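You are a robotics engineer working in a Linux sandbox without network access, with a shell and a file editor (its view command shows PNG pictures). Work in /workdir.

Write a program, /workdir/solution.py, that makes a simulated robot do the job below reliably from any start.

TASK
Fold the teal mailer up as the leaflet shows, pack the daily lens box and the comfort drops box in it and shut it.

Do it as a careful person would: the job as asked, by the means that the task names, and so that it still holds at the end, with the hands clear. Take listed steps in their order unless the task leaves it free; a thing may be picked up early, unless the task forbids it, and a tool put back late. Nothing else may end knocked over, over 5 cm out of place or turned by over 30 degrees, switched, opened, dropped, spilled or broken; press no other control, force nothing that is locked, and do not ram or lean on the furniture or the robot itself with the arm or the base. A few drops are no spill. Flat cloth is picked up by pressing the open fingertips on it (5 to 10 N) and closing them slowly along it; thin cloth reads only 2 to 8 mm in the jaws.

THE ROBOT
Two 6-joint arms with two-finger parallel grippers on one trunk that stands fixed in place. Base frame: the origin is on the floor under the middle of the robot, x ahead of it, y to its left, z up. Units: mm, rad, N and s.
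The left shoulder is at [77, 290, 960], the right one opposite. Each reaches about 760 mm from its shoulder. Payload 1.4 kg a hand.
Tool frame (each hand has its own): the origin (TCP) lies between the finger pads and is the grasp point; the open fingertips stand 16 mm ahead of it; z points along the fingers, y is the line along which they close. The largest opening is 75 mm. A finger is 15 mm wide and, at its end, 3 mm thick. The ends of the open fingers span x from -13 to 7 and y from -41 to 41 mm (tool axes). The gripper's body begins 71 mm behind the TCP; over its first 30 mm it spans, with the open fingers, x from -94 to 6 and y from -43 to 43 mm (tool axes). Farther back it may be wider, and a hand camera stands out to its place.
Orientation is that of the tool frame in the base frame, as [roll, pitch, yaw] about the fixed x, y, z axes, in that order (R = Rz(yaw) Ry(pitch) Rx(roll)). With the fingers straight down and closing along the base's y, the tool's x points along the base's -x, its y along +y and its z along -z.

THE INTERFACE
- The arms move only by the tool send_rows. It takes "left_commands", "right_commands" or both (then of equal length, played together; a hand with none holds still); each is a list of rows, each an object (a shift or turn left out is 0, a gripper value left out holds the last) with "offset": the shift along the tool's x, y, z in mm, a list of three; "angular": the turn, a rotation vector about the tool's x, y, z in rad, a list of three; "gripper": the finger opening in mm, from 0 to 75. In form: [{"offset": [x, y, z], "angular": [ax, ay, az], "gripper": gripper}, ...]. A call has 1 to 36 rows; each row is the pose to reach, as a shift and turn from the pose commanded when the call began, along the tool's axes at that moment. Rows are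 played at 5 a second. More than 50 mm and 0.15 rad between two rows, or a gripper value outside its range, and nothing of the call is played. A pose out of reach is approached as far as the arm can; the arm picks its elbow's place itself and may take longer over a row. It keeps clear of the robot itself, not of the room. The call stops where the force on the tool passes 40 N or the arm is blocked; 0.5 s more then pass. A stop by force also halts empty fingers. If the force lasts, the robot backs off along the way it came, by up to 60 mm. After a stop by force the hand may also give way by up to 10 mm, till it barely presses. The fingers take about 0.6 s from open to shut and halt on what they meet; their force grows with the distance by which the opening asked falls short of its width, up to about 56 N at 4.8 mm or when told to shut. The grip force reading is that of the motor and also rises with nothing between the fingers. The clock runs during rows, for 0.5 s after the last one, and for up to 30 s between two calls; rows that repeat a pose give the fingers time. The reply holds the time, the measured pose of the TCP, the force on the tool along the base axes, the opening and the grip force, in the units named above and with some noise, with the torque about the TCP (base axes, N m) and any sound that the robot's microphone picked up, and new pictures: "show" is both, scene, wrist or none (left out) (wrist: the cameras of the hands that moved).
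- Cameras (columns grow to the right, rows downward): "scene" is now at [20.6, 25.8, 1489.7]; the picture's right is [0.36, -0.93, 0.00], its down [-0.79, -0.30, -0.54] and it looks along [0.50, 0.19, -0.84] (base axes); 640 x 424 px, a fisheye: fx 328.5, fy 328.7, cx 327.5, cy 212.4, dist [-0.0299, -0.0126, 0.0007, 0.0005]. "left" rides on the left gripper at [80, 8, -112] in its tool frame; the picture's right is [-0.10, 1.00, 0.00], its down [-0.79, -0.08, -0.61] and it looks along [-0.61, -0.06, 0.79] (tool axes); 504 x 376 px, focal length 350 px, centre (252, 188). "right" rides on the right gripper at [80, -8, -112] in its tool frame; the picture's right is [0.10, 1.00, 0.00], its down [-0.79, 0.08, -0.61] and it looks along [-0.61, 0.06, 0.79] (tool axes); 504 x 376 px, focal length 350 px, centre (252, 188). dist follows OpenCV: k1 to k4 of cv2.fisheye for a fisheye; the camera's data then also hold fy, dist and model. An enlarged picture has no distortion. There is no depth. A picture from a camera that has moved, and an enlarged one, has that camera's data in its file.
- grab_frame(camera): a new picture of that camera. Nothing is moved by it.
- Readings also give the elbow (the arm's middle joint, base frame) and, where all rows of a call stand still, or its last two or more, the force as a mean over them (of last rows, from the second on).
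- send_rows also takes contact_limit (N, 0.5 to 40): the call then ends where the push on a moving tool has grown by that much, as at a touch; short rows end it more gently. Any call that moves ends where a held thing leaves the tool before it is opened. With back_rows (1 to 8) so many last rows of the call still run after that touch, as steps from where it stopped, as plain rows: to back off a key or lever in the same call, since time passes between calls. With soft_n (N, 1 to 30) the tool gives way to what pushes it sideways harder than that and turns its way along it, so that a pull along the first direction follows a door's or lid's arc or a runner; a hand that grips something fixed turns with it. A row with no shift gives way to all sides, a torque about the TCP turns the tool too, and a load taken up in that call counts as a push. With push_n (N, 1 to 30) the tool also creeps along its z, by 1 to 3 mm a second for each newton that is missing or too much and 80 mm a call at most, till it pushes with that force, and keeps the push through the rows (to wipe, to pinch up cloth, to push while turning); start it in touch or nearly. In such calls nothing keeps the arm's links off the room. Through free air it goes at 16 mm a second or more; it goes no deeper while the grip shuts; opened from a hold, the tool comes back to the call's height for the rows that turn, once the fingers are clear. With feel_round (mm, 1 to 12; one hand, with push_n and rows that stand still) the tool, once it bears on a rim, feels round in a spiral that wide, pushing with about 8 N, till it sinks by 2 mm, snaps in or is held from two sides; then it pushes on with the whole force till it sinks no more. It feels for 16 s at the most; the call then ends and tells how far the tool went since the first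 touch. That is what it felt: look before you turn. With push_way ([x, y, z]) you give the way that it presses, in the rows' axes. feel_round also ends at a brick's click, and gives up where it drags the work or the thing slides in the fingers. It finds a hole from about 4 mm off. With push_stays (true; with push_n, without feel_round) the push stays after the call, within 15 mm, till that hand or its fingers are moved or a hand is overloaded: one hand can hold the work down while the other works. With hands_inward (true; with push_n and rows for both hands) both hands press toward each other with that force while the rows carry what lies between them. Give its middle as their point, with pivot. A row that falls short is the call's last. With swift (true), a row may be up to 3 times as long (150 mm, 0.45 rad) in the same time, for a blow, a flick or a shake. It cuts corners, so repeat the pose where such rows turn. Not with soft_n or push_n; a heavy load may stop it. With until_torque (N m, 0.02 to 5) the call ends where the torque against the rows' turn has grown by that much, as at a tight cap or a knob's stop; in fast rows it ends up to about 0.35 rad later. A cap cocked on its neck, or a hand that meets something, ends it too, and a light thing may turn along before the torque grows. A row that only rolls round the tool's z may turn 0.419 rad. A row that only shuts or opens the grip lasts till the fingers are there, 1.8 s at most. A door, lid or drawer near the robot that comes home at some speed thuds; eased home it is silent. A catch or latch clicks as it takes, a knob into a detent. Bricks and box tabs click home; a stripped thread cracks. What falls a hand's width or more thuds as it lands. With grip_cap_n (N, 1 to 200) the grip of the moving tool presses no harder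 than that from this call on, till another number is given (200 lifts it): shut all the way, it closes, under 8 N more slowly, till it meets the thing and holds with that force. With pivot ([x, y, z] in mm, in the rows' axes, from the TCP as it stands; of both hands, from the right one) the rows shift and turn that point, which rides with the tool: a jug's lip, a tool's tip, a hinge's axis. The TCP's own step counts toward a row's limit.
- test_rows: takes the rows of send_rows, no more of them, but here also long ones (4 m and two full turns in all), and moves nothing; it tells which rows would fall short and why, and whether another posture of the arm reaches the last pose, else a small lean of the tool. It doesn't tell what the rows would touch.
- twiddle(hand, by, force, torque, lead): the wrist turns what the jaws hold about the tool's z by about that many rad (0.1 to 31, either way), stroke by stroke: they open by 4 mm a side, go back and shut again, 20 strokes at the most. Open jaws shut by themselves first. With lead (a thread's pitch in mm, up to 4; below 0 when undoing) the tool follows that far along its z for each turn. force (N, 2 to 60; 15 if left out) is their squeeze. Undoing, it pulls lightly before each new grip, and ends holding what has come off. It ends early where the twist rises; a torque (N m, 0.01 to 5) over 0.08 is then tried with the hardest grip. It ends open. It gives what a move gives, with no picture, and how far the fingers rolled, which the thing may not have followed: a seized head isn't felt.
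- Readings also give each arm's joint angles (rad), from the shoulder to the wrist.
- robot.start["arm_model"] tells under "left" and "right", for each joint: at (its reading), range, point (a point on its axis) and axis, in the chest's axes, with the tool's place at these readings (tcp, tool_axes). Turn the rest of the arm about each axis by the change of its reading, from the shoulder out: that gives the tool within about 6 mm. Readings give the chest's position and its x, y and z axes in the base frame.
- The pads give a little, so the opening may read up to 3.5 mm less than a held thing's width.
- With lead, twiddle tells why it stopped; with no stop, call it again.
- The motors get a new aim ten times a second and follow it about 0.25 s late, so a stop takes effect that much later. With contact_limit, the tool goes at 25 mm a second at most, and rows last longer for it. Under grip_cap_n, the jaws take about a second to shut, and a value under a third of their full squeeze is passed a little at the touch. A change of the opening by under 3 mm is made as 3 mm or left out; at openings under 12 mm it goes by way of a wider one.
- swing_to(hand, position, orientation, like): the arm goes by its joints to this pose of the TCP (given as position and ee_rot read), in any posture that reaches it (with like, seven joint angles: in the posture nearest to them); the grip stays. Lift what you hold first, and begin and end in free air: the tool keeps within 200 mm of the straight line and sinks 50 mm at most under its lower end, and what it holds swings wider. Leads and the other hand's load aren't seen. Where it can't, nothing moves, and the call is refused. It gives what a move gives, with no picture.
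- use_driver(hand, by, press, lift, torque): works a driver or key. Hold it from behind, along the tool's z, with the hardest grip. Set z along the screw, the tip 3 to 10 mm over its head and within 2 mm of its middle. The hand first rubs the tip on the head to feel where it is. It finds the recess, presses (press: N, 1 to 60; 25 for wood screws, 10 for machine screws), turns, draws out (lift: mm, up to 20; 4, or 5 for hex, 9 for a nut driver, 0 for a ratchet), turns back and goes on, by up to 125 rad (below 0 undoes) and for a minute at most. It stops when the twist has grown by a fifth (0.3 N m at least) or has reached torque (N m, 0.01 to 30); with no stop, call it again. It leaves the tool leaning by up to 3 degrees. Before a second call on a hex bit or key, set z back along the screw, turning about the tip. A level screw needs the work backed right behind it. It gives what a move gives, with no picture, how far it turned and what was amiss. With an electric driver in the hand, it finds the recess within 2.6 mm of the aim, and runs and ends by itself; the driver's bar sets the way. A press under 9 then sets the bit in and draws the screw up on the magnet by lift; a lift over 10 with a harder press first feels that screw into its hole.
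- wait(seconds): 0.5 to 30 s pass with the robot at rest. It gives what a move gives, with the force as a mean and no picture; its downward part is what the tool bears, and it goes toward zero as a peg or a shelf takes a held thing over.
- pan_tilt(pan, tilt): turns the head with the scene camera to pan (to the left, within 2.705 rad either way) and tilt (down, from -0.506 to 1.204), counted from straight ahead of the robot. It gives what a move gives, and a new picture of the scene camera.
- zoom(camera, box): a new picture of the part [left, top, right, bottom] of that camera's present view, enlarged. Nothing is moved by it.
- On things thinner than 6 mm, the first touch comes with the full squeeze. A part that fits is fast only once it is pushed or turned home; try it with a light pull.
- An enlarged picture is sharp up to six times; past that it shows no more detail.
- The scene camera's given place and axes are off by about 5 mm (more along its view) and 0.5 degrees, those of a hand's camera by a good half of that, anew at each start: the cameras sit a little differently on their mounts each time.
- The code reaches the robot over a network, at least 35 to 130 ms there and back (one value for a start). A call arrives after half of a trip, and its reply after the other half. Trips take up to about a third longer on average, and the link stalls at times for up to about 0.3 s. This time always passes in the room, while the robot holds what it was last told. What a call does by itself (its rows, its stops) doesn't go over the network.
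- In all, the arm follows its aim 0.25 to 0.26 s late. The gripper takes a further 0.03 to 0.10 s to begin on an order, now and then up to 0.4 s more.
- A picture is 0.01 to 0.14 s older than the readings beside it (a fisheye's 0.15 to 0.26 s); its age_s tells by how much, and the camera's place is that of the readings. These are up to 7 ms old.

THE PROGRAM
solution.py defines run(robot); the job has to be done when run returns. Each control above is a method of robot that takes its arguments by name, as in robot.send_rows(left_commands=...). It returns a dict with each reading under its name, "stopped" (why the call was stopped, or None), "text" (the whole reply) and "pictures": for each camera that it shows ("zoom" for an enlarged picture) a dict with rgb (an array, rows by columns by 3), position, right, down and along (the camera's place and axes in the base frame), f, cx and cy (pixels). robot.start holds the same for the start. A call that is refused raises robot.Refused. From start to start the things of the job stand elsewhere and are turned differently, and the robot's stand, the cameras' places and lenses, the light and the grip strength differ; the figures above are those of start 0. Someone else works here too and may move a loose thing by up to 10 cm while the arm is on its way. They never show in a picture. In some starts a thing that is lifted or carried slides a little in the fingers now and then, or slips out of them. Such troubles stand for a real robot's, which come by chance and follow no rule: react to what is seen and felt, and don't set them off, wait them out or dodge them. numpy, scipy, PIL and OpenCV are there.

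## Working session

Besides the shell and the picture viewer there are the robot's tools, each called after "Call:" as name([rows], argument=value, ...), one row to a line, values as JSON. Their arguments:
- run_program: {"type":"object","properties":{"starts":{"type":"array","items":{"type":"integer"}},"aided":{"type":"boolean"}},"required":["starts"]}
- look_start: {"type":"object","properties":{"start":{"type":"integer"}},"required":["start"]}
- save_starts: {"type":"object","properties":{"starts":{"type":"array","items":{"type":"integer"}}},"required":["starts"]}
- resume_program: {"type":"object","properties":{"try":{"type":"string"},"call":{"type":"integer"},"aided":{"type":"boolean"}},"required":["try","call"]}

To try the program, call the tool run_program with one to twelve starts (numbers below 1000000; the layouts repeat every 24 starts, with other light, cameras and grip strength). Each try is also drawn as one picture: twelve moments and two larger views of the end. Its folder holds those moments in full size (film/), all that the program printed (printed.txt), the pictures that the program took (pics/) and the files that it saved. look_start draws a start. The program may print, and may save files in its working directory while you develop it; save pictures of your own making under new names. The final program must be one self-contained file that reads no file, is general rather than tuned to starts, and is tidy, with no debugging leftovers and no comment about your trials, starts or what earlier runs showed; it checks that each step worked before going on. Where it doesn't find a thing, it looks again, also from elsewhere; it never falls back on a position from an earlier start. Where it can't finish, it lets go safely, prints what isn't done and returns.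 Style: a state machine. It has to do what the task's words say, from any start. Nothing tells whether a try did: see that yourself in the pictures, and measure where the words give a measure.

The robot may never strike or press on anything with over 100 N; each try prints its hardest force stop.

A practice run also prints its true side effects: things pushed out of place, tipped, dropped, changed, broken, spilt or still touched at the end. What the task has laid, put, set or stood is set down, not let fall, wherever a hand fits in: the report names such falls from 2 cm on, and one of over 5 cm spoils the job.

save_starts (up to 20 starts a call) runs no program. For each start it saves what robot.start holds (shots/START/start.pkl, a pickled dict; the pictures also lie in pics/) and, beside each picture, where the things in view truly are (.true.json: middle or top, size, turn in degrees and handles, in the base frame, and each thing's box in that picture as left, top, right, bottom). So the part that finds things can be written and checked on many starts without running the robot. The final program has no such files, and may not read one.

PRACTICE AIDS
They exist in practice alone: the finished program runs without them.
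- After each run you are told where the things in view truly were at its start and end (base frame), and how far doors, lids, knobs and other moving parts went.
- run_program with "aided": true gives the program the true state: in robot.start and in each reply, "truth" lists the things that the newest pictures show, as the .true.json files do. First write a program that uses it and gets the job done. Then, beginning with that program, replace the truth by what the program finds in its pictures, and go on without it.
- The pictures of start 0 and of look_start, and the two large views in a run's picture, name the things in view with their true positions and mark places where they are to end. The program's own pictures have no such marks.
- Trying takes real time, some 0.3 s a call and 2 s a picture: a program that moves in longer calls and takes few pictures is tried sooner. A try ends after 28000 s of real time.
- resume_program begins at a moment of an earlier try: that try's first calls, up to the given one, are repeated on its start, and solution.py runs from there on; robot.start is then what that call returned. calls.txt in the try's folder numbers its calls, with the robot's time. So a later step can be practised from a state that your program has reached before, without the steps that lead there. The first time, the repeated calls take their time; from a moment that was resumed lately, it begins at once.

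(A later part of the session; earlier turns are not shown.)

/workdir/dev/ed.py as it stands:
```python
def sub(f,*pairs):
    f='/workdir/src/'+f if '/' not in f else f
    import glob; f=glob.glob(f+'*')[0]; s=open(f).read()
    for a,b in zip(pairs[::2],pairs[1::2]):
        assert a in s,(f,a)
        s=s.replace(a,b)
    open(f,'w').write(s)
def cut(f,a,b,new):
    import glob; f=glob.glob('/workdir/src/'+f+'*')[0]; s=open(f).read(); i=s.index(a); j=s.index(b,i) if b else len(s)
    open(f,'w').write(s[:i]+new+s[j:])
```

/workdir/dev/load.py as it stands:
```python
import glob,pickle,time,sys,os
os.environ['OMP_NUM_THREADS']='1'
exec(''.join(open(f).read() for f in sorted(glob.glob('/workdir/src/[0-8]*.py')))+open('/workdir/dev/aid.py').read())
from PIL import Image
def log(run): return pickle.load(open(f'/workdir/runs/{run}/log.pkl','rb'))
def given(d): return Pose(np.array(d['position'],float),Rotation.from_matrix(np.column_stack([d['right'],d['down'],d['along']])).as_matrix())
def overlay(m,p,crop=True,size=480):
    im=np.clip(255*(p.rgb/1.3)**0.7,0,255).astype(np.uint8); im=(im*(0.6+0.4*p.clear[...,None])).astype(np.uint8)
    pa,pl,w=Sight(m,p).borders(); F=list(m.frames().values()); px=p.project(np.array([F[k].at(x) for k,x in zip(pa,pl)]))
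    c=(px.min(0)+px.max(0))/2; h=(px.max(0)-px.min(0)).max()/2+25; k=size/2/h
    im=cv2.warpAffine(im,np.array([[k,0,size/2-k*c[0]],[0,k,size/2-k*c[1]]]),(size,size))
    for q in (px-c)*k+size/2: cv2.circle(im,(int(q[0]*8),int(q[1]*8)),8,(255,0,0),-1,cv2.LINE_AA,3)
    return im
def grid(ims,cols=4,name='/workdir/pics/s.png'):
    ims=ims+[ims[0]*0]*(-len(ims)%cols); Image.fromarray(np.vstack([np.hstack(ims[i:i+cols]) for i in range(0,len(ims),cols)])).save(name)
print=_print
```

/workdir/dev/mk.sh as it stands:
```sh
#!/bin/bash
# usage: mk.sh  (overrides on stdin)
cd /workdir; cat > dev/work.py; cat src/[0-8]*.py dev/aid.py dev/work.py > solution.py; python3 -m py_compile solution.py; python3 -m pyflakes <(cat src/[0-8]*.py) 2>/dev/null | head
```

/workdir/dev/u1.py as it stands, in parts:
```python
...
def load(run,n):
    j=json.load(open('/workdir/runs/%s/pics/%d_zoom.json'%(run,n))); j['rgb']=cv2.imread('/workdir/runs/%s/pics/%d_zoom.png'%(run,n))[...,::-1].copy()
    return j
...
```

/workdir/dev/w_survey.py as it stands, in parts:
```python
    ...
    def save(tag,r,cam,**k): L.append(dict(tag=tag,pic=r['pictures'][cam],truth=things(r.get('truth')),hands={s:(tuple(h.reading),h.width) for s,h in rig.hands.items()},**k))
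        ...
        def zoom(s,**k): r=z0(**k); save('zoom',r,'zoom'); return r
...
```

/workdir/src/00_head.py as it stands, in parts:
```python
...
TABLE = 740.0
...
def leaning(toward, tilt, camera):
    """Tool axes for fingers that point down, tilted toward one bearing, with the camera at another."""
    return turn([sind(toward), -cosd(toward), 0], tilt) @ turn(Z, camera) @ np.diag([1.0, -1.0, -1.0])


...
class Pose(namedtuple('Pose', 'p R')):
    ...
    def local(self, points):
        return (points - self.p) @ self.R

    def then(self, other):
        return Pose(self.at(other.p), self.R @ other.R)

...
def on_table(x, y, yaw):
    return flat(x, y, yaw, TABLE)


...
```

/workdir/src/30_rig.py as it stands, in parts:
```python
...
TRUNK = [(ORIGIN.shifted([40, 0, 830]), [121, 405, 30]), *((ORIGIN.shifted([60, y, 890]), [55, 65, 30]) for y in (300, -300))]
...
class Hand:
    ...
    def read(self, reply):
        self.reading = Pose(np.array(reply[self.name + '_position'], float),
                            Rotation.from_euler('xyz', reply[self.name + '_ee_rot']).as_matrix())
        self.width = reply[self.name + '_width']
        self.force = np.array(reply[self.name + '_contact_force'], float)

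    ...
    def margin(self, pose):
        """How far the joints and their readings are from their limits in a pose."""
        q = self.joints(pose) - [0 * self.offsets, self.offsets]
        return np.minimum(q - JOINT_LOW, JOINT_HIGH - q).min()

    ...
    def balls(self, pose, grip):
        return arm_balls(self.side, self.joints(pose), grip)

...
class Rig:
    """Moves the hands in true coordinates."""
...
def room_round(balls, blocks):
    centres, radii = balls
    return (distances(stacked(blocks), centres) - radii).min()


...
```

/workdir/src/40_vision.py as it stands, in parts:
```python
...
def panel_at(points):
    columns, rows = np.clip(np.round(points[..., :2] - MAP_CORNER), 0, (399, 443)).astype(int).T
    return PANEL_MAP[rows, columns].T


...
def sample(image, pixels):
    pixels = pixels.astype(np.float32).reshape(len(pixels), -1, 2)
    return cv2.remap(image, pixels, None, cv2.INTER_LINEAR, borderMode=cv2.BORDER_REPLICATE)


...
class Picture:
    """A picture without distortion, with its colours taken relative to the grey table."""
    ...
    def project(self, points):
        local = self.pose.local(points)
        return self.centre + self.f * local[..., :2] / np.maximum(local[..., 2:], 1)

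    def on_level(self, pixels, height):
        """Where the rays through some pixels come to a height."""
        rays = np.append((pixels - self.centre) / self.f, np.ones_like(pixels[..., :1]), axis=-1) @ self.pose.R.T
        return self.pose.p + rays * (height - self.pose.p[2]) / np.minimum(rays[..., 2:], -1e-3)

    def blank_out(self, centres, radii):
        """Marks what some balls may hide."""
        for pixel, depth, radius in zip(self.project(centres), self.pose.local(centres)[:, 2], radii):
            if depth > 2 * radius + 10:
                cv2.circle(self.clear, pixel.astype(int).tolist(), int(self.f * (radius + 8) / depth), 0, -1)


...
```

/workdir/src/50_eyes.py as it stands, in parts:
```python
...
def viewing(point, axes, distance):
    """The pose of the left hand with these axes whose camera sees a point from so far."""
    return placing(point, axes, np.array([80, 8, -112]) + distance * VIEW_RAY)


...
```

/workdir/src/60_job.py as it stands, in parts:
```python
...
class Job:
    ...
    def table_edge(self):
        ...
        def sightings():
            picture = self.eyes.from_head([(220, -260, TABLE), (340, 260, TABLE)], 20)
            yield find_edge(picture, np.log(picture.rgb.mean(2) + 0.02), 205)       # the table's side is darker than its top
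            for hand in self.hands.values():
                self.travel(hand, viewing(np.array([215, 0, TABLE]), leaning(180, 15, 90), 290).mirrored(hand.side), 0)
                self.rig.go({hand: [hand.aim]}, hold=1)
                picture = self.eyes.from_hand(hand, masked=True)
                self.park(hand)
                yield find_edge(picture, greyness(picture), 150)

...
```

View /workdir/pics/s.png

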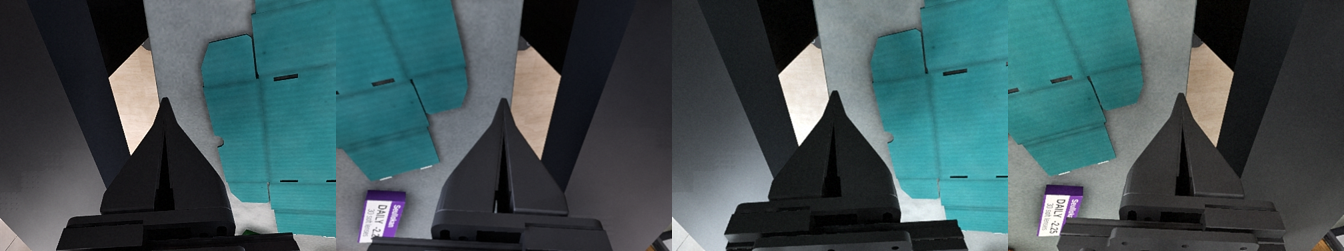

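```bash
cd /workdir && cat > dev/t_view.py <<'E'
exec(open('/workdir/dev/load.py').read())
st=pickle.load(open('/workdir/shots/0/start.pkl','rb')); rig=Rig(type('R',(),{'start':st})()); h=rig.left; M=on_table(383,-78,11)
res=[]
for x,y,to,ti,ca,d in every((250,275,300),(0,50),(0,180),(0,15),(75,90,105,120,135),(300,360)):
    pose=viewing(np.array([x,y,TABLE]),leaning(to,ti,ca),d)
    m=h.margin(pose); t=room_round(h.balls(pose,0),TRUNK)
    if m<0.25 or t<30 or (ti==0 and to==180): continue
    p=Picture(st['pictures']['left'],pose.then(h.mount)); p.blank_out(*h.balls(pose,0))
    def vis(P):
        px=p.project(P); return (px>3).all(1)&(px<[500,372]).all(1)&(sample(p.clear,px)[:,0]>0.99)
    ys=np.arange(-260,261,4.); v=vis(np.column_stack([ys*0+185,ys,ys*0+TABLE]))&vis(np.column_stack([ys*0+195,ys,ys*0+TABLE]))
    g=np.mgrid[0:504:8,0:376:8].reshape(2,-1).T; W=p.on_level(g,TABLE); grey=((W[:,0]>310)&(W[:,0]<680)&(panel_at(M.local(W))<0)&(sample(p.clear,g)[:,0]>0.99)).sum()
    res.append((int(v.sum()),x,y,to,ti,ca,d,'y',ys[v].min() if v.any() else 0,ys[v].max() if v.any() else 0,'grey',int(grey),round(float(m),2),round(t),p.pose.p.round()))
for r in sorted(res,key=lambda r:-r[0])[:16]: print(*r)
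E
python3 dev/t_view.py
```

```text
99 300 50 0 15 105 360 y -260.0 132.0 grey 365 0.51 98 [ 191.  199. 1050.]
98 250 50 0 15 120 360 y -260.0 128.0 grey 350 0.46 63 [ 104.  187. 1040.]
97 250 50 0 0 120 360 y -260.0 124.0 grey 333 0.31 96 [ 187.  187. 1067.]
97 250 50 0 15 135 360 y -260.0 124.0 grey 404 0.46 58 [  72.  166. 1031.]
97 300 50 0 0 105 360 y -260.0 124.0 grey 369 0.29 145 [ 275.  199. 1067.]
95 250 50 0 0 135 360 y -260.0 116.0 grey 441 0.31 87 [ 153.  166. 1067.]
95 275 50 0 15 120 360 y -260.0 116.0 grey 382 0.49 69 [ 129.  187. 1040.]
94 275 50 0 0 120 360 y -260.0 112.0 grey 390 0.31 112 [ 212.  187. 1067.]
93 300 50 0 0 105 300 y -260.0 108.0 grey 280 0.48 127 [ 279.  174. 1013.]
93 300 50 0 15 120 360 y -260.0 108.0 grey 415 0.51 83 [ 154.  187. 1040.]
92 250 50 0 0 120 300 y -260.0 104.0 grey 236 0.52 68 [ 197.  164. 1013.]
92 250 50 180 15 120 300 y -260.0 104.0 grey 224 0.27 106 [ 270.  164. 1017.]
92 275 50 0 15 135 360 y -260.0 104.0 grey 466 0.49 60 [  97.  166. 1031.]
91 275 50 0 15 120 300 y -260.0 100.0 grey 324 0.71 52 [154. 164. 990.]
91 300 50 0 0 120 360 y -260.0 100.0 grey 447 0.3 130 [ 237.  187. 1067.]
90 250 50 0 0 135 300 y -260.0 96.0 grey 357 0.52 59 [ 170.  147. 1013.]
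```

```bash
cd /workdir && python3 - <<'E'
exec(open('dev/ed.py').read())
sub('60','viewing(np.array([215, 0, TABLE]), leaning(180, 15, 90), 290)','viewing(np.array([300, 50, TABLE]), leaning(0, 0, 105), 310)')
E
dev/mk.sh <<'E'
STOP=['fold the front wall up']
E
```

```text
(no output)
```

Call:
run_program(starts=[18,42], aided=true)

```text
start 18: the program ran to its end; ended at 124 s after 164 calls; force stops 0; side effects: none; picture: runs/083_start18/film.png
truly, at the start (base frame, mm): teal mailer middle [383.0, -78.0, 741.0], turned -79.0 degrees; daily lens box middle [391.0, 225.0, 750.0], turned 70.0 degrees; teal mailer inside top [387.0, -77.0, 743.0], turned -79.0 degrees; comfort drops box middle [364.0, -347.0, 749.0], turned -16.0 degrees; teal mailer left front ear middle [280.0, 12.0, 741.0], turned to -0.0 degrees (shut 90.0, open 0.0); teal mailer right wall top middle [414.0, -229.0, 741.0], turned to 0.0 degrees (shut 90.0, open 0.0); teal mailer right inner wall middle [421.0, -263.0, 741.0], turned to 0.0 degrees (shut 90.0, open 0.0); teal mailer right front ear middle [322.0, -201.0, 741.0], turned to -0.0 degrees (shut 90.0, open 0.0); teal mailer right outer wall middle [407.0, -195.0, 741.0], turned to -0.0 degrees (shut 90.0, open 0.0); teal mailer left wall top middle [353.0, 74.0, 741.0], turned to 0.0 degrees (shut 90.0, open 0.0); teal mailer left outer wall middle [360.0, 40.0, 741.0], turned to -0.0 degrees (shut 90.0, open 0.0); teal mailer left inner wall middle [346.0, 108.0, 741.0], turned to 0.0 degrees (shut 90.0, open 0.0); teal mailer front wall middle [300.0, -94.0, 741.0], turned to 0.0 degrees (shut 90.0, open 0.0); teal mailer right back ear middle [487.0, -168.0, 741.0], turned to 0.0 degrees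 (shut 90.0, open 0.0); teal mailer left back ear middle [444.0, 46.0, 741.0], turned to 0.0 degrees (shut 90.0, open 0.0); teal mailer back wall middle [467.0, -61.0, 741.0], turned to -0.0 degrees (shut 90.0, open 0.0)
truly, at the end (base frame, mm): teal mailer middle [383.0, -78.0, 741.0], turned -79.0 degrees; daily lens box middle [391.0, 225.0, 750.0], turned 70.0 degrees; teal mailer inside top [387.0, -77.0, 743.0], turned -79.0 degrees; comfort drops box middle [364.0, -347.0, 749.0], turned -16.0 degrees; teal mailer right inner wall middle [421.0, -263.0, 741.0], turned to 0.0 degrees (shut 90.0, open 0.0); orange t-shirt middle [552.0, 387.0, 768.0], its own corners (two of the hem, then the upper outer ends) [[489.0, 405.0, 742.0], [518.0, 318.0, 742.0], [548.0, 291.0, 741.0], [508.0, 469.0, 741.0]], the middle of its top edge [652.0, 366.0, 742.0], 20% lying open; teal mailer right front ear middle [322.0, -201.0, 741.0], turned to -0.0 degrees (shut 90.0, open 0.0); teal mailer right wall top middle [414.0, -229.0, 741.0], turned to 0.0 degrees (shut 90.0, open 0.0); mailing box middle [560.0, -449.0, 770.0], turned 121.0 degrees; teal mailer right outer wall middle [407.0, -195.0, 741.0], turned to -0.0 degrees (shut 90.0, open 0.0); teal mailer left inner wall middle [346.0, 108.0, 741.0], turned to 0.0 degrees (shut 90.0, open 0.0); teal mailer front wall middle [300.0, -94.0, 741.0], turned to 0.0 degrees (shut 90.0, open 0.0); teal mailer right back ear middle [487.0, -168.0, 741.0], turned to 0.0 degrees (shut 90.0, open 0.0); teal mailer left wall top middle [353.0, 74.0, 741.0], turned to 0.0 degrees (shut 90.0, open 0.0)
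truly, parts that move: teal mailer left front ear turns from 90 (shut) to 0 (open) degrees: -0 at the start, -0 to -0 on the way, -0 at the end; teal mailer right wall top turns from 90 (shut) to 0 (open) degrees: 0 at the start, 0 to 0 on the way, 0 at the end; teal mailer right inner wall turns from 90 (shut) to 0 (open) degrees: 0 at the start, 0 to 0 on the way, 0 at the end; teal mailer right front ear turns from 90 (shut) to 0 (open) degrees: -0 at the start, -0 to -0 on the way, -0 at the end; teal mailer right outer wall turns from 90 (shut) to 0 (open) degrees: -0 at the start, -0 to -0 on the way, -0 at the end; teal mailer left wall top turns from 90 (shut) to 0 (open) degrees: 0 at the start, 0 to 0 on the way, 0 at the end; teal mailer left outer wall turns from 90 (shut) to 0 (open) degrees: -0 at the start, -0 to -0 on the way, -0 at the end; teal mailer left inner wall turns from 90 (shut) to 0 (open) degrees: 0 at the start, 0 to 0 on the way, 0 at the end
Trouble: a move would fall short: left hand would fall short: row 27, 28, 29, 30, 31, 32, 33, 34, 35, 36 (row 27: the arm would meet the robot's body; short by 
Trouble: the box must be [left, top, right, bottom]
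Trouble: the box must be [left, top, right, bottom]
Trouble: the box must be [left, top, right, bottom]
Trouble: the box must be [left, top, right, bottom]
Trouble: the box must be [left, top, right, bottom]
Not done: lay the daily lens box aside and what comes after it.

start 42: the program ran to its end; ended at 506 s after 632 calls; force stops 0; side effects: none; picture: runs/083_start42/film.png
truly, at the start (base frame, mm): teal mailer middle [383.0, -78.0, 741.0], turned -79.0 degrees; daily lens box middle [391.0, 225.0, 750.0], turned 70.0 degrees; teal mailer inside top [387.0, -77.0, 743.0], turned -79.0 degrees; comfort drops box middle [364.0, -347.0, 749.0], turned -16.0 degrees; teal mailer left front ear middle [280.0, 12.0, 741.0], turned to -0.0 degrees (shut 90.0, open 0.0); teal mailer left outer wall middle [360.0, 40.0, 741.0], turned to -0.0 degrees (shut 90.0, open 0.0); teal mailer left wall top middle [353.0, 74.0, 741.0], turned to 0.0 degrees (shut 90.0, open 0.0); teal mailer left inner wall middle [346.0, 108.0, 741.0], turned to 0.0 degrees (shut 90.0, open 0.0); teal mailer front wall middle [300.0, -94.0, 741.0], turned to 0.0 degrees (shut 90.0, open 0.0); teal mailer right front ear middle [322.0, -201.0, 741.0], turned to -0.0 degrees (shut 90.0, open 0.0); teal mailer left back ear middle [444.0, 46.0, 741.0], turned to 0.0 degrees (shut 90.0, open 0.0); teal mailer right outer wall middle [407.0, -195.0, 741.0], turned to -0.0 degrees (shut 90.0, open 0.0); teal mailer right wall top middle [414.0, -229.0, 741.0], turned to 0.0 degrees (shut 90.0, open 0.0); teal mailer back wall middle [467.0, -61.0, 741.0], turned to -0.0 degrees (shut 90.0, open 0.0); teal mailer right inner wall middle [421.0, -263.0, 741.0], turned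 to 0.0 degrees (shut 90.0, open 0.0); teal mailer right back ear middle [487.0, -168.0, 741.0], turned to 0.0 degrees (shut 90.0, open 0.0)
truly, at the end (base frame, mm): teal mailer middle [374.0, -56.0, 741.0], turned -92.0 degrees; daily lens box middle [354.0, 366.0, 750.0], turned -1.0 degrees; teal mailer inside top [378.0, -56.0, 743.0], turned -92.0 degrees; comfort drops box middle [336.0, -439.0, 749.0], turned -1.0 degrees; teal mailer right inner wall middle [367.0, -245.0, 743.0], turned to 0.6 degrees (shut 90.0, open 0.0); orange t-shirt middle [552.0, 387.0, 768.0], its own corners (two of the hem, then the upper outer ends) [[489.0, 405.0, 742.0], [518.0, 318.0, 742.0], [548.0, 291.0, 741.0], [508.0, 469.0, 741.0]], the middle of its top edge [652.0, 366.0, 742.0], 20% lying open; teal mailer right wall top middle [369.0, -211.0, 742.0], turned to 0.7 degrees (shut 90.0, open 0.0); teal mailer right front ear middle [296.0, -162.0, 764.0], turned to 1.2 degrees (shut 90.0, open 0.0); mailing box middle [560.0, -449.0, 770.0], turned 121.0 degrees; teal mailer right outer wall middle [370.0, -176.0, 742.0], turned to 0.2 degrees (shut 90.0, open 0.0); teal mailer left inner wall middle [380.0, 133.0, 743.0], turned to 0.8 degrees (shut 90.0, open 0.0); teal mailer right back ear middle [446.0, -167.0, 762.0], turned to 1.3 degrees (shut 90.0, open 0.0); teal mailer right lid wing middle [511.0, -161.0, 818.0], turned to 0.9 degrees (shut 90.0, open 0.0); teal mailer left wall top middle [379.0, 99.0, 742.0], turned to 0.7 degrees (shut 90.0, open 0.0); teal mailer left front ear middle [303.0, 55.0, 764.0], turned to 0.1 degrees (shut 90.0, open 0.0)
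truly, parts that move: teal mailer left front ear turns from 90 (shut) to 0 (open) degrees: -0 at the start, -0 to 0.1 on the way, 0.1 at the end; teal mailer left outer wall turns from 90 (shut) to 0 (open) degrees: -0 at the start, -0.3 to 3 on the way, 0.4 at the end; teal mailer left wall top turns from 90 (shut) to 0 (open) degrees: 0 at the start, -0.1 to 2.5 on the way, 0.7 at the end; teal mailer left inner wall turns from 90 (shut) to 0 (open) degrees: 0 at the start, -0.1 to 2.3 on the way, 0.8 at the end; teal mailer front wall turns from 90 (shut) to 0 (open) degrees: 0 at the start, -3.7 to 90.1 on the way, 47.3 at the end; teal mailer right front ear turns from 90 (shut) to 0 (open) degrees: -0 at the start, -0 to 4.3 on the way, 1.2 at the end; teal mailer left back ear turns from 90 (shut) to 0 (open) degrees: 0 at the start, 0 to 0.8 on the way, 0.7 at the end; teal mailer right outer wall turns from 90 (shut) to 0 (open) degrees: -0 at the start, -0 to 3.8 on the way, 0.2 at the end
Trouble: the mailer cannot be made out
Trouble: the mailer cannot be made out
Trouble: the mailer cannot be made out
```

```bash
cd /workdir && cut -c1-330 runs/083_start18/log.txt | head -30; echo ======; cut -c1-260 runs/083_start42/log.txt | head -120; sed -n 112,150p runs/083_start18/calls.txt | cut -c1-120 | tail -5
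```

```text
@0 [0] t=0.0
Step: survey the table
  [1] look q0.92 M(381,-81) y11 err(-2,-3) 0.4 t0  
  [2] look q0.93 M(381,-81) y11 err(-2,-3) 0.4 t0  
  [3] look q0.94 M(381,-81) y11 err(-2,-3) 0.4 t0  
  cal 20 [[-23, 2, -13, 7, 5, -9], [19, -7, -9, -45, 13, 13]]
  [5] look q0.93 M(391,-72) y12 err(8,6) 1.5 t0  
  [6] look q0.93 M(392,-72) y12 err(9,6) 1.5 t0  
  [7] find daily (-140,1) y-156 true (391,225,750) y70 t0
  [8] find comfo (378,-341) y-15 true (364,-347,749) y-16 t0
@142 [9] t=118.5
Step: lay the daily lens box aside
  [10] find daily (-321,0) y-116 true (391,225,750) y70 t0
  from [('move_aside', 1884), ('pick_up', 1836), ('hover', 1348), ('travel', 1338)]
Trouble: a move would fall short: left hand would fall short: row 27, 28, 29, 30, 31, 32, 33, 34, 35, 36 (row 27: the arm would meet the robot's body; short by 39.0 mm and 0.07 rad; another posture of the arm reaches the last pose)
  at 
  [11] trouble: M(383,-78,741) y11 t0  | 
  [12] look q0.92 M(391,-72) y12 err(8,6) 1.5 t0  
  [13] look q0.93 M(391,-72) y12 err(8,6) 1.5 t0  
Trouble: the box must be [left, top, right, bottom]
  at 
  [14] trouble: M(383,-78,741) y11 t0  | 
  [15] look q0.94 M(391,-72) y12 err(8,6) 1.5 t0  
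  [16] look q0.93 M(391,-72) y12 err(8,6) 1.5 t0  
Trouble: the box must be [left, top, right, bottom]
  at 
  [17] trouble: M(383,-78,741) y11 t0  | 
  [18] look q0.93 M(391,-72) y12 err(8,6) 1.5 t0  
  [19] look q0.93 M(391,-72) y12 err(8,6) 1.5 t0  
Trouble: the box must be [left, top, right, bottom]
======
@0 [0] t=0.0
Step: survey the table
  [1] look q0.91 M(382,-77) y11 err(-1,1) 0.0 t0  
  [2] look q0.92 M(381,-77) y11 err(-2,1) 0.0 t0  
  [3] look q0.91 M(381,-77) y11 err(-2,1) 0.0 t0  
  cal 20 [[-26, 1, -14, 10, 4, -3], [20, -5, -11, -45, 12, 17]]
  [5] look q0.93 M(392,-71) y13 err(9,7) 1.6 t0  
  [6] look q0.91 M(391,-71) y13 err(8,7) 1.6 t0  
  [7] find daily (393,231) y71 true (391,225,750) y70 t0
  [8] find comfo (379,-341) y-15 true (364,-347,749) y-16 t0
@142 [9] t=114.2
Step: lay the daily lens box aside
  [11] find daily (392,234) y72 true (391,225,750) y70 t0
  [12] find daily (392,234) y72 true (391,225,750) y70 t0
  [14] grip [-0.2  0.1] y-0 true [-8 -2 10] t0 l e[-1  0  0] F[1 0 3] w51.2
  [15] grip [-0.6  0.2] y-0 true [-7  0 10] t0 l e[ 1 -2 -1] F[ 0  1 -3] w51.2
  [16] grip [-0.   0.3] y-1 true [ 1 -9  9] t0 l e[ 0 -1  0] F[ 3  1 -2] w51.2
  . down l e[0 0 1] F[-1  0  2] w51.2
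  [17] look q0.90 M(391,-71) y13 err(8,7) 1.6 t0  
  [18] find daily (353,332) y-0 true (353,327,750) y-2 t0
@188 [20] t=145.2
Step: lay the comfort drops box aside
  [22] find comfo (376,-342) y-15 true (364,-347,749) y-16 t0
  [23] find comfo (375,-342) y-14 true (364,-347,749) y-16 t0
  [25] grip [-0.7  0.1] y-0 true [-11  -9  10] t0 r e[2 1 0] F[-1 -1  3] w44.0
  [26] grip [-1.1 -0. ] y-0 true [-13  -9  10] t0 r e[3 1 1] F[-1  0 -2] w44.0
  [27] grip [-0.9  0.1] y-0 true [-14  -5   9] t0 r e[-1  1  0] F[-2  2  2] w44.0
  . down r e[-1  1  0] F[ 0 -1  4] w44.0
  [28] look q0.91 M(391,-71) y13 err(8,7) 1.6 t0  
@234 [31] t=174.7
Step: raise the back wall
  [32] look q0.92 M(391,-71) y13 err(8,7) 1.5 t0  l e[ 1 -4  2] F[-1  0  1] w0.0 r e[-1  3 -2] F[-3 -3  1] w0.0
  [33] look q0.81 M(314,-58) y5 err(7,5) 1.2 t0  l e[ 12 -10   0] F[ 6 -3 14] w0.0 P[-2  1 -8] r e[9 3 0] F[ 6 -2 13] w0.0 P[-3  0 -8]
  [34] look q0.57 M(290,-52) y2 err(7,4) 1.4 t0  l e[ 10 -14   0] F[ 7 -4 14] w0.0 P[-2  1 -8] r e[13 -1  0] F[ 8 -3 12] w0.0 P[-3  0 -8]
  [35] look1 q0.53 M(291,-52) y2 err(8,4) 1.4 t0  l e[ 10 -14   0] F[ 7 -4 14] w0.0 P[-2  1 -8] r e[13 -1  0] F[ 8 -3 12] w0.0 P[-3  0 -8]
  [36] look q0.50 M(289,-51) y2 err(8,4) 1.3 t0  l e[-2  0 -1] F[ 0 -1 -2] w0.0 r e[ 3 -3  1] F[ 1 -1 -2] w0.0
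  [37] look1 q0.51 M(289,-51) y2 err(8,4) 1.3 t0  l e[-2  0 -1] F[ 0 -1 -2] w0.0 r e[ 3 -3  1] F[ 1 -1 -2] w0.0
  from [('raise_back_wall', 1456), ('drag', 1431), ('look', 1184), ('sight', 1180)]
Trouble: the mailer cannot be made out
  at l e[-2  0 -1] F[ 0 -1 -2] w0.0 r e[ 3 -3  1] F[ 1 -1 -2] w0.0
  [38] trouble: M(281,-55,742) y1 t0  | l e[-2  0 -1] F[ 0 -1 -2] w0.0 r e[ 3 -3  1] F[ 1 -1 -2] w0.0
  [39] look q0.14 M(305,-52) y-3 err(24,3) -3.6 t0  l e[-1  2  0] F[ 0  1 -1] w0.0 r e[-1 -1  0] F[ 1  0 -2] w0.0
  [40] look1 q0.30 M(316,-51) y1 err(35,4) 0.2 t0  l e[-1  2  0] F[ 0  1 -1] w0.0 r e[-1 -1  0] F[ 1  0 -2] w0.0
  [41] look q0.71 M(289,-51) y2 err(8,4) 1.3 t0  
  [42] look1 q0.71 M(289,-51) y2 err(8,4) 1.3 t0  
@287 [45] t=215.4
Step: raise the back wall
  [46] look q0.68 M(289,-51) y2 err(8,4) 1.3 t0  l e[-1  2 -5] F[0 2 1] w74.8 r e[ 2  0 -2] F[-1 -1  1] w0.0
  [47] look1 q0.70 M(289,-51) y2 err(8,4) 1.3 t0  l e[-1  2 -5] F[0 2 1] w74.8 r e[ 2  0 -2] F[-1 -1  1] w0.0
  [48] tipped: M(278,-55,763) y1 t13 front=-4 | l e[-1  0 -2] F[0 0 1] w74.8 r e[-1 -2 -2] F[0 0 5] w0.0 P[ 0  0 -3]
  [49] look q0.26 M(304,-50) y3 err(23,8) 2.9 t5  l e[ 1  1 -2] F[-1  0  2] w74.8 r e[ 1  3 -2] F[ 0  1 -2] w0.0
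  [50] look1 q0.28 M(303,-50) y3 err(22,8) 2.6 t5  l e[ 1  1 -2] F[-1  0  2] w74.8 r e[ 1  3 -2] F[ 0  1 -2] w0.0
  from [('raise_back_wall', 1473), ('look', 1184), ('sight', 1180)]
Trouble: the mailer cannot be made out
  at l e[ 1  1 -2] F[-1  0  2] w74.8 r e[ 1  3 -2] F[ 0  1 -2] w0.0
  [51] trouble: M(281,-58,753) y0 t5 Lw=3 Rfe=2 | l e[ 1  1 -2] F[-1  0  2] w74.8 r e[ 1  3 -2] F[ 0  1 -2] w0.0
  [52] look q0.23 M(315,-33) y1 err(32,-18) -5.7 t11  l e[0 0 0] F[-1 -1 -1] w74.8 r e[ 0  0 -3] F[ 0  1 -2] w0.0
  [53] look1 q0.23 M(310,-10) y6 err(27,6) -0.8 t11  l e[0 0 0] F[-1 -1 -1] w74.8 r e[ 0  0 -3] F[ 0  1 -2] w0.0
  [54] look q0.15 M(325,-14) y10 err(18,-59) -0.4 t0  
  [55] look1 q0.82 M(313,49) y12 err(6,4) 1.6 t0  
@335 [58] t=253.3
Step: raise the back wall
  [59] look q0.73 M(313,50) y12 err(6,5) 1.7 t0  l e[ 1  1 -2] F[0 1 1] w0.0 r e[-1 -3  2] F[-3 -2  1] w0.0
  [60] look q0.59 M(295,-22) y6 err(6,4) 1.1 t0  l e[-7  9  0] F[-1  7 13] w0.0 P[ 0 -3 -8] r e[13 11  0] F[ 4  6 12] w0.0 P[-1 -2 -8]
  [61] look1 q0.58 M(296,-22) y6 err(7,4) 1.1 t0  l e[-7  9  0] F[-1  7 13] w0.0 P[ 0 -3 -8] r e[13 11  0] F[ 4  6 12] w0.0 P[-1 -2 -8]
  [62] look q0.57 M(289,-48) y2 err(8,5) 1.0 t0  l e[-5  5  1] F[-2  6 12] w0.0 P[ 0 -3 -8] r e[15  8  0] F[4 5 9] w0.0 P[-1 -2 -8]
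  [63] look1 q0.57 M(289,-48) y2 err(8,5) 1.0 t0  l e[-5  5  1] F[-2  6 12] w0.0 P[ 0 -3 -8] r e[15  8  0] F[4 5 9] w0.0 P[-1 -2 -8]
  [64] look q0.54 M(289,-50) y2 err(8,4) 1.6 t0  l e[1 0 0] F[ 0  0 -2] w0.0 r e[2 2 2] F[ 0  0 -2] w0.0
  [65] look1 q0.56 M(289,-50) y2 err(8,4) 1.6 t0  l e[1 0 0] F[ 0  0 -2] w0.0 r e[2 2 2] F[ 0  0 -2] w0.0
  [66] look q0.68 M(289,-50) y2 err(8,4) 1.6 t0  l e[ 2  2 -4] F[0 0 1] w75.0 r e[0 0 0] F[0 0 1] w0.0
  [67] look1 q0.68 M(289,-50) y2 err(8,4) 1.6 t0  l e[ 2  2 -4] F[0 0 1] w75.0 r e[0 0 0] F[0 0 1] w0.0
  [68] tipped: M(278,-54,765) y0 t14 front=-3 | l e[3 1 0] F[0 1 1] w75.0 r e[ 3  2 -1] F[0 0 5] w0.0 P[ 0  0 -3]
  [69] look q0.22 M(304,-49) y2 err(24,10) 3.4 t5  l e[ 1 -1  0] F[-2  0  2] w75.0 r e[1 4 0] F[ 0  0 -1] w0.0
  [70] look1 q0.20 M(304,-51) y4 err(24,8) 4.8 t5  l e[ 1 -1  0] F[-2  0  2] w75.0 r e[1 4 0] F[ 0  0 -1] w0.0
  from [('raise_back_wall', 1473), ('look', 1184), ('sight', 1180)]
Trouble: the mailer cannot be made out
  at l e[ 1 -1  0] F[-2  0  2] w75.0 r e[1 4 0] F[ 0  0 -1] w0.0
  [71] trouble: M(280,-59,753) y-1 t5 Lw=3 Rfe=2 | l e[ 1 -1  0] F[-2  0  2] w75.0 r e[1 4 0] F[ 0  0 -1] w0.0
  [72] look q0.20 M(315,-28) y1 err(29,-15) -4.7 t11  l e[1 1 0] F[ 3 -2 -3] w75.0 r e[ 2  1 -2] F[ 0  1 -2] w0.0
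  [73] look1 q0.23 M(312,-7) y4 err(26,6) -2.2 t11  l e[1 1 0] F[ 3 -2 -3] w75.0 r e[ 2  1 -2] F[ 0  1 -2] w0.0
  [74] look q0.02 M(307,-46) y2 err(-14,-128) -10.6 t1  
  [75] look1 q0.79 M(327,88) y15 err(6,6) 1.6 t1  
@418 [78] t=318.4
Step: lay the daily lens box aside
  [80] find daily (351,337) y-0 true (353,327,750) y-2 t0
  [81] find daily (351,335) y-0 true (353,327,750) y-2 t0
  [83] grip [-0.8  0.1] y0 true [ 0 -9 10] t0 l e[2 0 0] F[-2  0  0] w51.0
  [84] grip [-1.4  0.1] y-0 true [ 0 -9 10] t0 l e[ 5  1 -1] F[ 0  0 -4] w51.0
  [85] grip [-0.5  0.2] y-0 true [ 2 -8 11] t0 l e[1 0 1] F[-3  0  1] w51.0
  . down l e[ 1 -1  1] F[0 1 1] w51.0
  [86] look q0.88 M(327,88) y14 err(5,5) 1.4 t0  
  [87] find daily (353,370) y1 true (354,366,750) y-1 t0
@462 [89] t=346.2
Step: raise the back wall
  [90] look q0.89 M(327,88) y14 err(5,5) 1.3 t0  l e[ 0 -3 -1] F[ 1 -1  0] w0.0 r e[0 1 2] F[-3 -4  1] w0.0
  [91] look q0.61 M(301,-15) y5 err(6,4) 1.4 t0  l e[-1  6  0] F[ 0  6 10] w0.0 P[ 0 -3 -8] r e[13 13 -1] F[ 4  8 15] w0.0 P[-1 -2 -8]
  [92] look1 q0.62 M(301,-15) y5 err(6,4) 1.5 t0  l e[-1  6  0] F[ 0  6 10] w0.0 P[ 0 -3 -8] r e[13 13 -1] F[ 4  8 15] w0.0 P[-1 -2 -8]
  [93] look q0.59 M(292,-43) y2 err(7,4) 1.4 t0  l e[1 8 1] F[ 0  6 12] w0.0 P[ 0 -3 -8] r e[19 13 -1] F[ 5  6 12] w0.0 P[-1 -2 -8]
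  [94] look1 q0.60 M(292,-43) y2 err(7,4) 1.4 t0  l e[1 8 1] F[ 0  6 12] w0.0 P[ 0 -3 -8] r e[19 13 -1] F[ 5  6 12] w0.0 P[-1 -2 -8]
  [95] look q0.57 M(289,-47) y1 err(7,5) 1.4 t0  l e[1 7 1] F[ 0  6 13] w0.0 P[ 0 -3 -8] r e[19 10 -1] F[ 5  7 13] w0.0 P[-1 -2 -8]
  [96] look1 q0.59 M(290,-47) y1 err(8,5) 1.4 t0  l e[1 7 1] F[ 0  6 13] w0.0 P[ 0 -3 -8] r e[19 10 -1] F[ 5  7 13] w0.0 P[-1 -2 -8]
  [97] look q0.61 M(289,-48) y1 err(8,5) 1.1 t0  l e[ 6  2 -1] F[ 1  0 -1] w0.0 r e[2 3 0] F[ 0  0 -2] w0.0
  [98] look1 q0.59 M(289,-48) y1 err(8,5) 1.1 t0  l e[ 6  2 -1] F[ 1  0 -1] w0.0 r e[2 3 0] F[ 0  0 -2] w0.0
  [99] look q0.69 M(289,-48) y1 err(8,5) 1.1 t0  l e[-1  1 -1] F[0 0 2] w75.0 r e[-1  0  0] F[0 0 1] w0.0
  [100] look1 q0.67 M(289,-48) y1 err(8,5) 1.1 t0  l e[-1  1 -1] F[0 0 2] w75.0 r e[-1  0  0] F[0 0 1] w0.0
  [101] tipped: M(278,-53,761) y0 t12 front=-3 | l e[1 0 0] F[-2 -1  2] w75.0 r e[ 0 -1 -1] F[-2 -2  5] w0.0 P[ 0  0 -3]
  [102] look q0.56 M(287,-50) y-0 err(7,5) 0.8 t6  l e[-2 -1  0] F[-2  0  3] w75.0 r e[ 1  1 -1] F[ 1  0 -2] w0.0
  [103] look1 q0.34 M(312,-47) y2 err(32,8) 3.0 t6  l e[-2 -1  0] F[-2  0  3] w75.0 r e[ 1  1 -1] F[ 1  0 -2] w0.0
  [104] rolled: M(282,-55,741) y-2 t0 Lw=4 back=103 lid=6 | l e[ 3  1 -1] F[ 3 -1  0] w29.9 r e[0 2 0] F[ 1 -1 19] w0.0 P[  0   0 -13]
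  [105] look q0.75 M(290,-50) y-0 err(8,5) 1.6 t0 back=44 
@555 [108] t=427.8
Step: bring the mailer within reach
  [109] look q0.57 M(289,-51) y-1 err(7,4) 1.4 t0 back=43/45 Lw=0/4 l e[ 2 -2  0] F[-1  1  2] w0.0 r e[-3  2 -2] F[ 0 -1  1] w0.0
  [110] look1 q0.56 M(289,-51) y-1 err(7,4) 1.4 t0 back=43/45 Lw=0/4 l e[ 2 -2  0] F[-1  1  2] w0.0 r e[-3  2 -2] F[ 0 -1  1] w0.0
  [111] look q0.87 M(367,-49) y-0 err(8,6) 0.8 t0 back=40/43 l e[-4  6  0] F[-7  2  7] w0.0 P[ 3  0 -8] r e[ 7 -3 -1] F[-4  0  4] w0.0 P[ 3  0 -8]
  [112] look q0.88 M(382,-50) y-1 err(8,6) 1.4 t0 back=39/42 l e[-5  6 -1] F[-7  1 10] w0.0 P[ 3  0 -8] r e[ 6 -3 -1] F[-5  0  4] w0.0 P[ 3  0 -8]
  [113] look q0.89 M(382,-50) y-1 err(8,6) 1.4 t0 back=40 Lw=0/4 l e[-2  0  1] F[ 1  0 -2] w0.0 r e[-1 -2  4] F[ 1  1 -1] w0.0
  [114] look q0.90 M(382,-50) y-1 err(8,6) 1.5 t0 back=40 
@590 [117] t=458.3
Step: raise the front wall
146 120.5 s zoom
147 120.7 s zoom
148 121.1 s zoom
149 121.2 s zoom
150 121.4 s zoom
```

```bash
cd /workdir && cat > dev/t_plate.py <<'E'
exec(open('/workdir/dev/load.py').read())
import json
def P(f):
    d=json.load(open(f[:-4]+'.json')); d=d.get('camera',d) if isinstance(d.get('camera'),dict) else d
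    d['rgb']=np.array(Image.open(f).convert('RGB')); return Picture(d,given(d))
for run in ('069_start12','069_start13','069_start14','069_start15','069_start16','079_start17','079_start18','079_start19','079_start20','083_start42','082_start3'):
    fs=sorted(glob.glob(f'runs/{run}/pics/*.png'),key=lambda s:int(s.split('/')[-1].split('_')[0]))
    z=[f for f in fs if 'zoom' in f][6]; p=P(z); xs=np.arange(120,200,0.5); out=[]
    for y in (-180,0,180):
        g=np.array([[(x,y+k,860) for k in range(-20,21,5)] for x in xs]); pr=sample(np.log(p.rgb.mean(2)+0.02),p.project(g)).mean(1); r=pr[4:]-pr[:-4]; out.append((xs[r.argmax()+2],round(float(r.max()),1)))
    print(run,[(float(a),b) for a,b in out],p.rgb.shape)
f=sorted(glob.glob('runs/083_start18/pics/*zoom.png'))
print(f[-14:])
Image.fromarray(np.hstack([np.array(Image.open(x).convert('RGB').resize((420,420))) for x in (f[8],f[9],f[10])])).save('pics/s.png')
E
python3 dev/t_plate.py
```

```text
069_start12 [(167.0, 0.9), (167.0, 0.7), (167.0, 1.0)] (640, 640, 3)
069_start13 [(168.5, 1.0), (167.5, 0.7), (166.0, 0.7)] (640, 640, 3)
069_start14 [(164.5, 1.2), (163.5, 0.8), (163.0, 1.0)] (640, 640, 3)
069_start15 [(168.5, 0.7), (168.0, 0.5), (167.5, 0.5)] (640, 640, 3)
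069_start16 [(168.0, 0.6), (167.5, 0.7), (166.0, 0.8)] (640, 640, 3)
079_start17 [(157.5, 1.1), (159.0, 0.6), (160.0, 0.7)] (640, 640, 3)
079_start18 [(165.0, 0.7), (165.0, 0.7), (164.0, 0.8)] (640, 640, 3)
079_start19 [(160.0, 1.0), (160.0, 0.8), (160.0, 0.9)] (640, 640, 3)
079_start20 [(156.0, 1.1), (157.5, 0.9), (159.0, 1.1)] (640, 640, 3)
083_start42 [(161.5, 0.7), (163.5, 0.6), (164.5, 0.7)] (640, 640, 3)
082_start3 [(159.5, 0.8), (159.5, 0.3), (159.0, 0.2)] (640, 640, 3)
['runs/083_start18/pics/163_zoom.png', 'runs/083_start18/pics/164_zoom.png', 'runs/083_start18/pics/165_zoom.png', 'runs/083_start18/pics/166_zoom.png', 'runs/083_start18/pics/167_zoom.png', 'runs/083_start18/pics/168_zoom.png', 'runs/083_start18/pics/169_zoom.png', 'runs/083_start18/pics/170_zoom.png', 'runs/083_start18/pics/171_zoom.png', 'runs/083_start18/pics/172_zoom.png', 'runs/083_start18/pics/173_zoom.png', 'runs/083_start18/pics/175_zoom.png', 'runs/083_start18/pics/176_zoom.png', 'runs/083_start18/pics/177_zoom.png']
```

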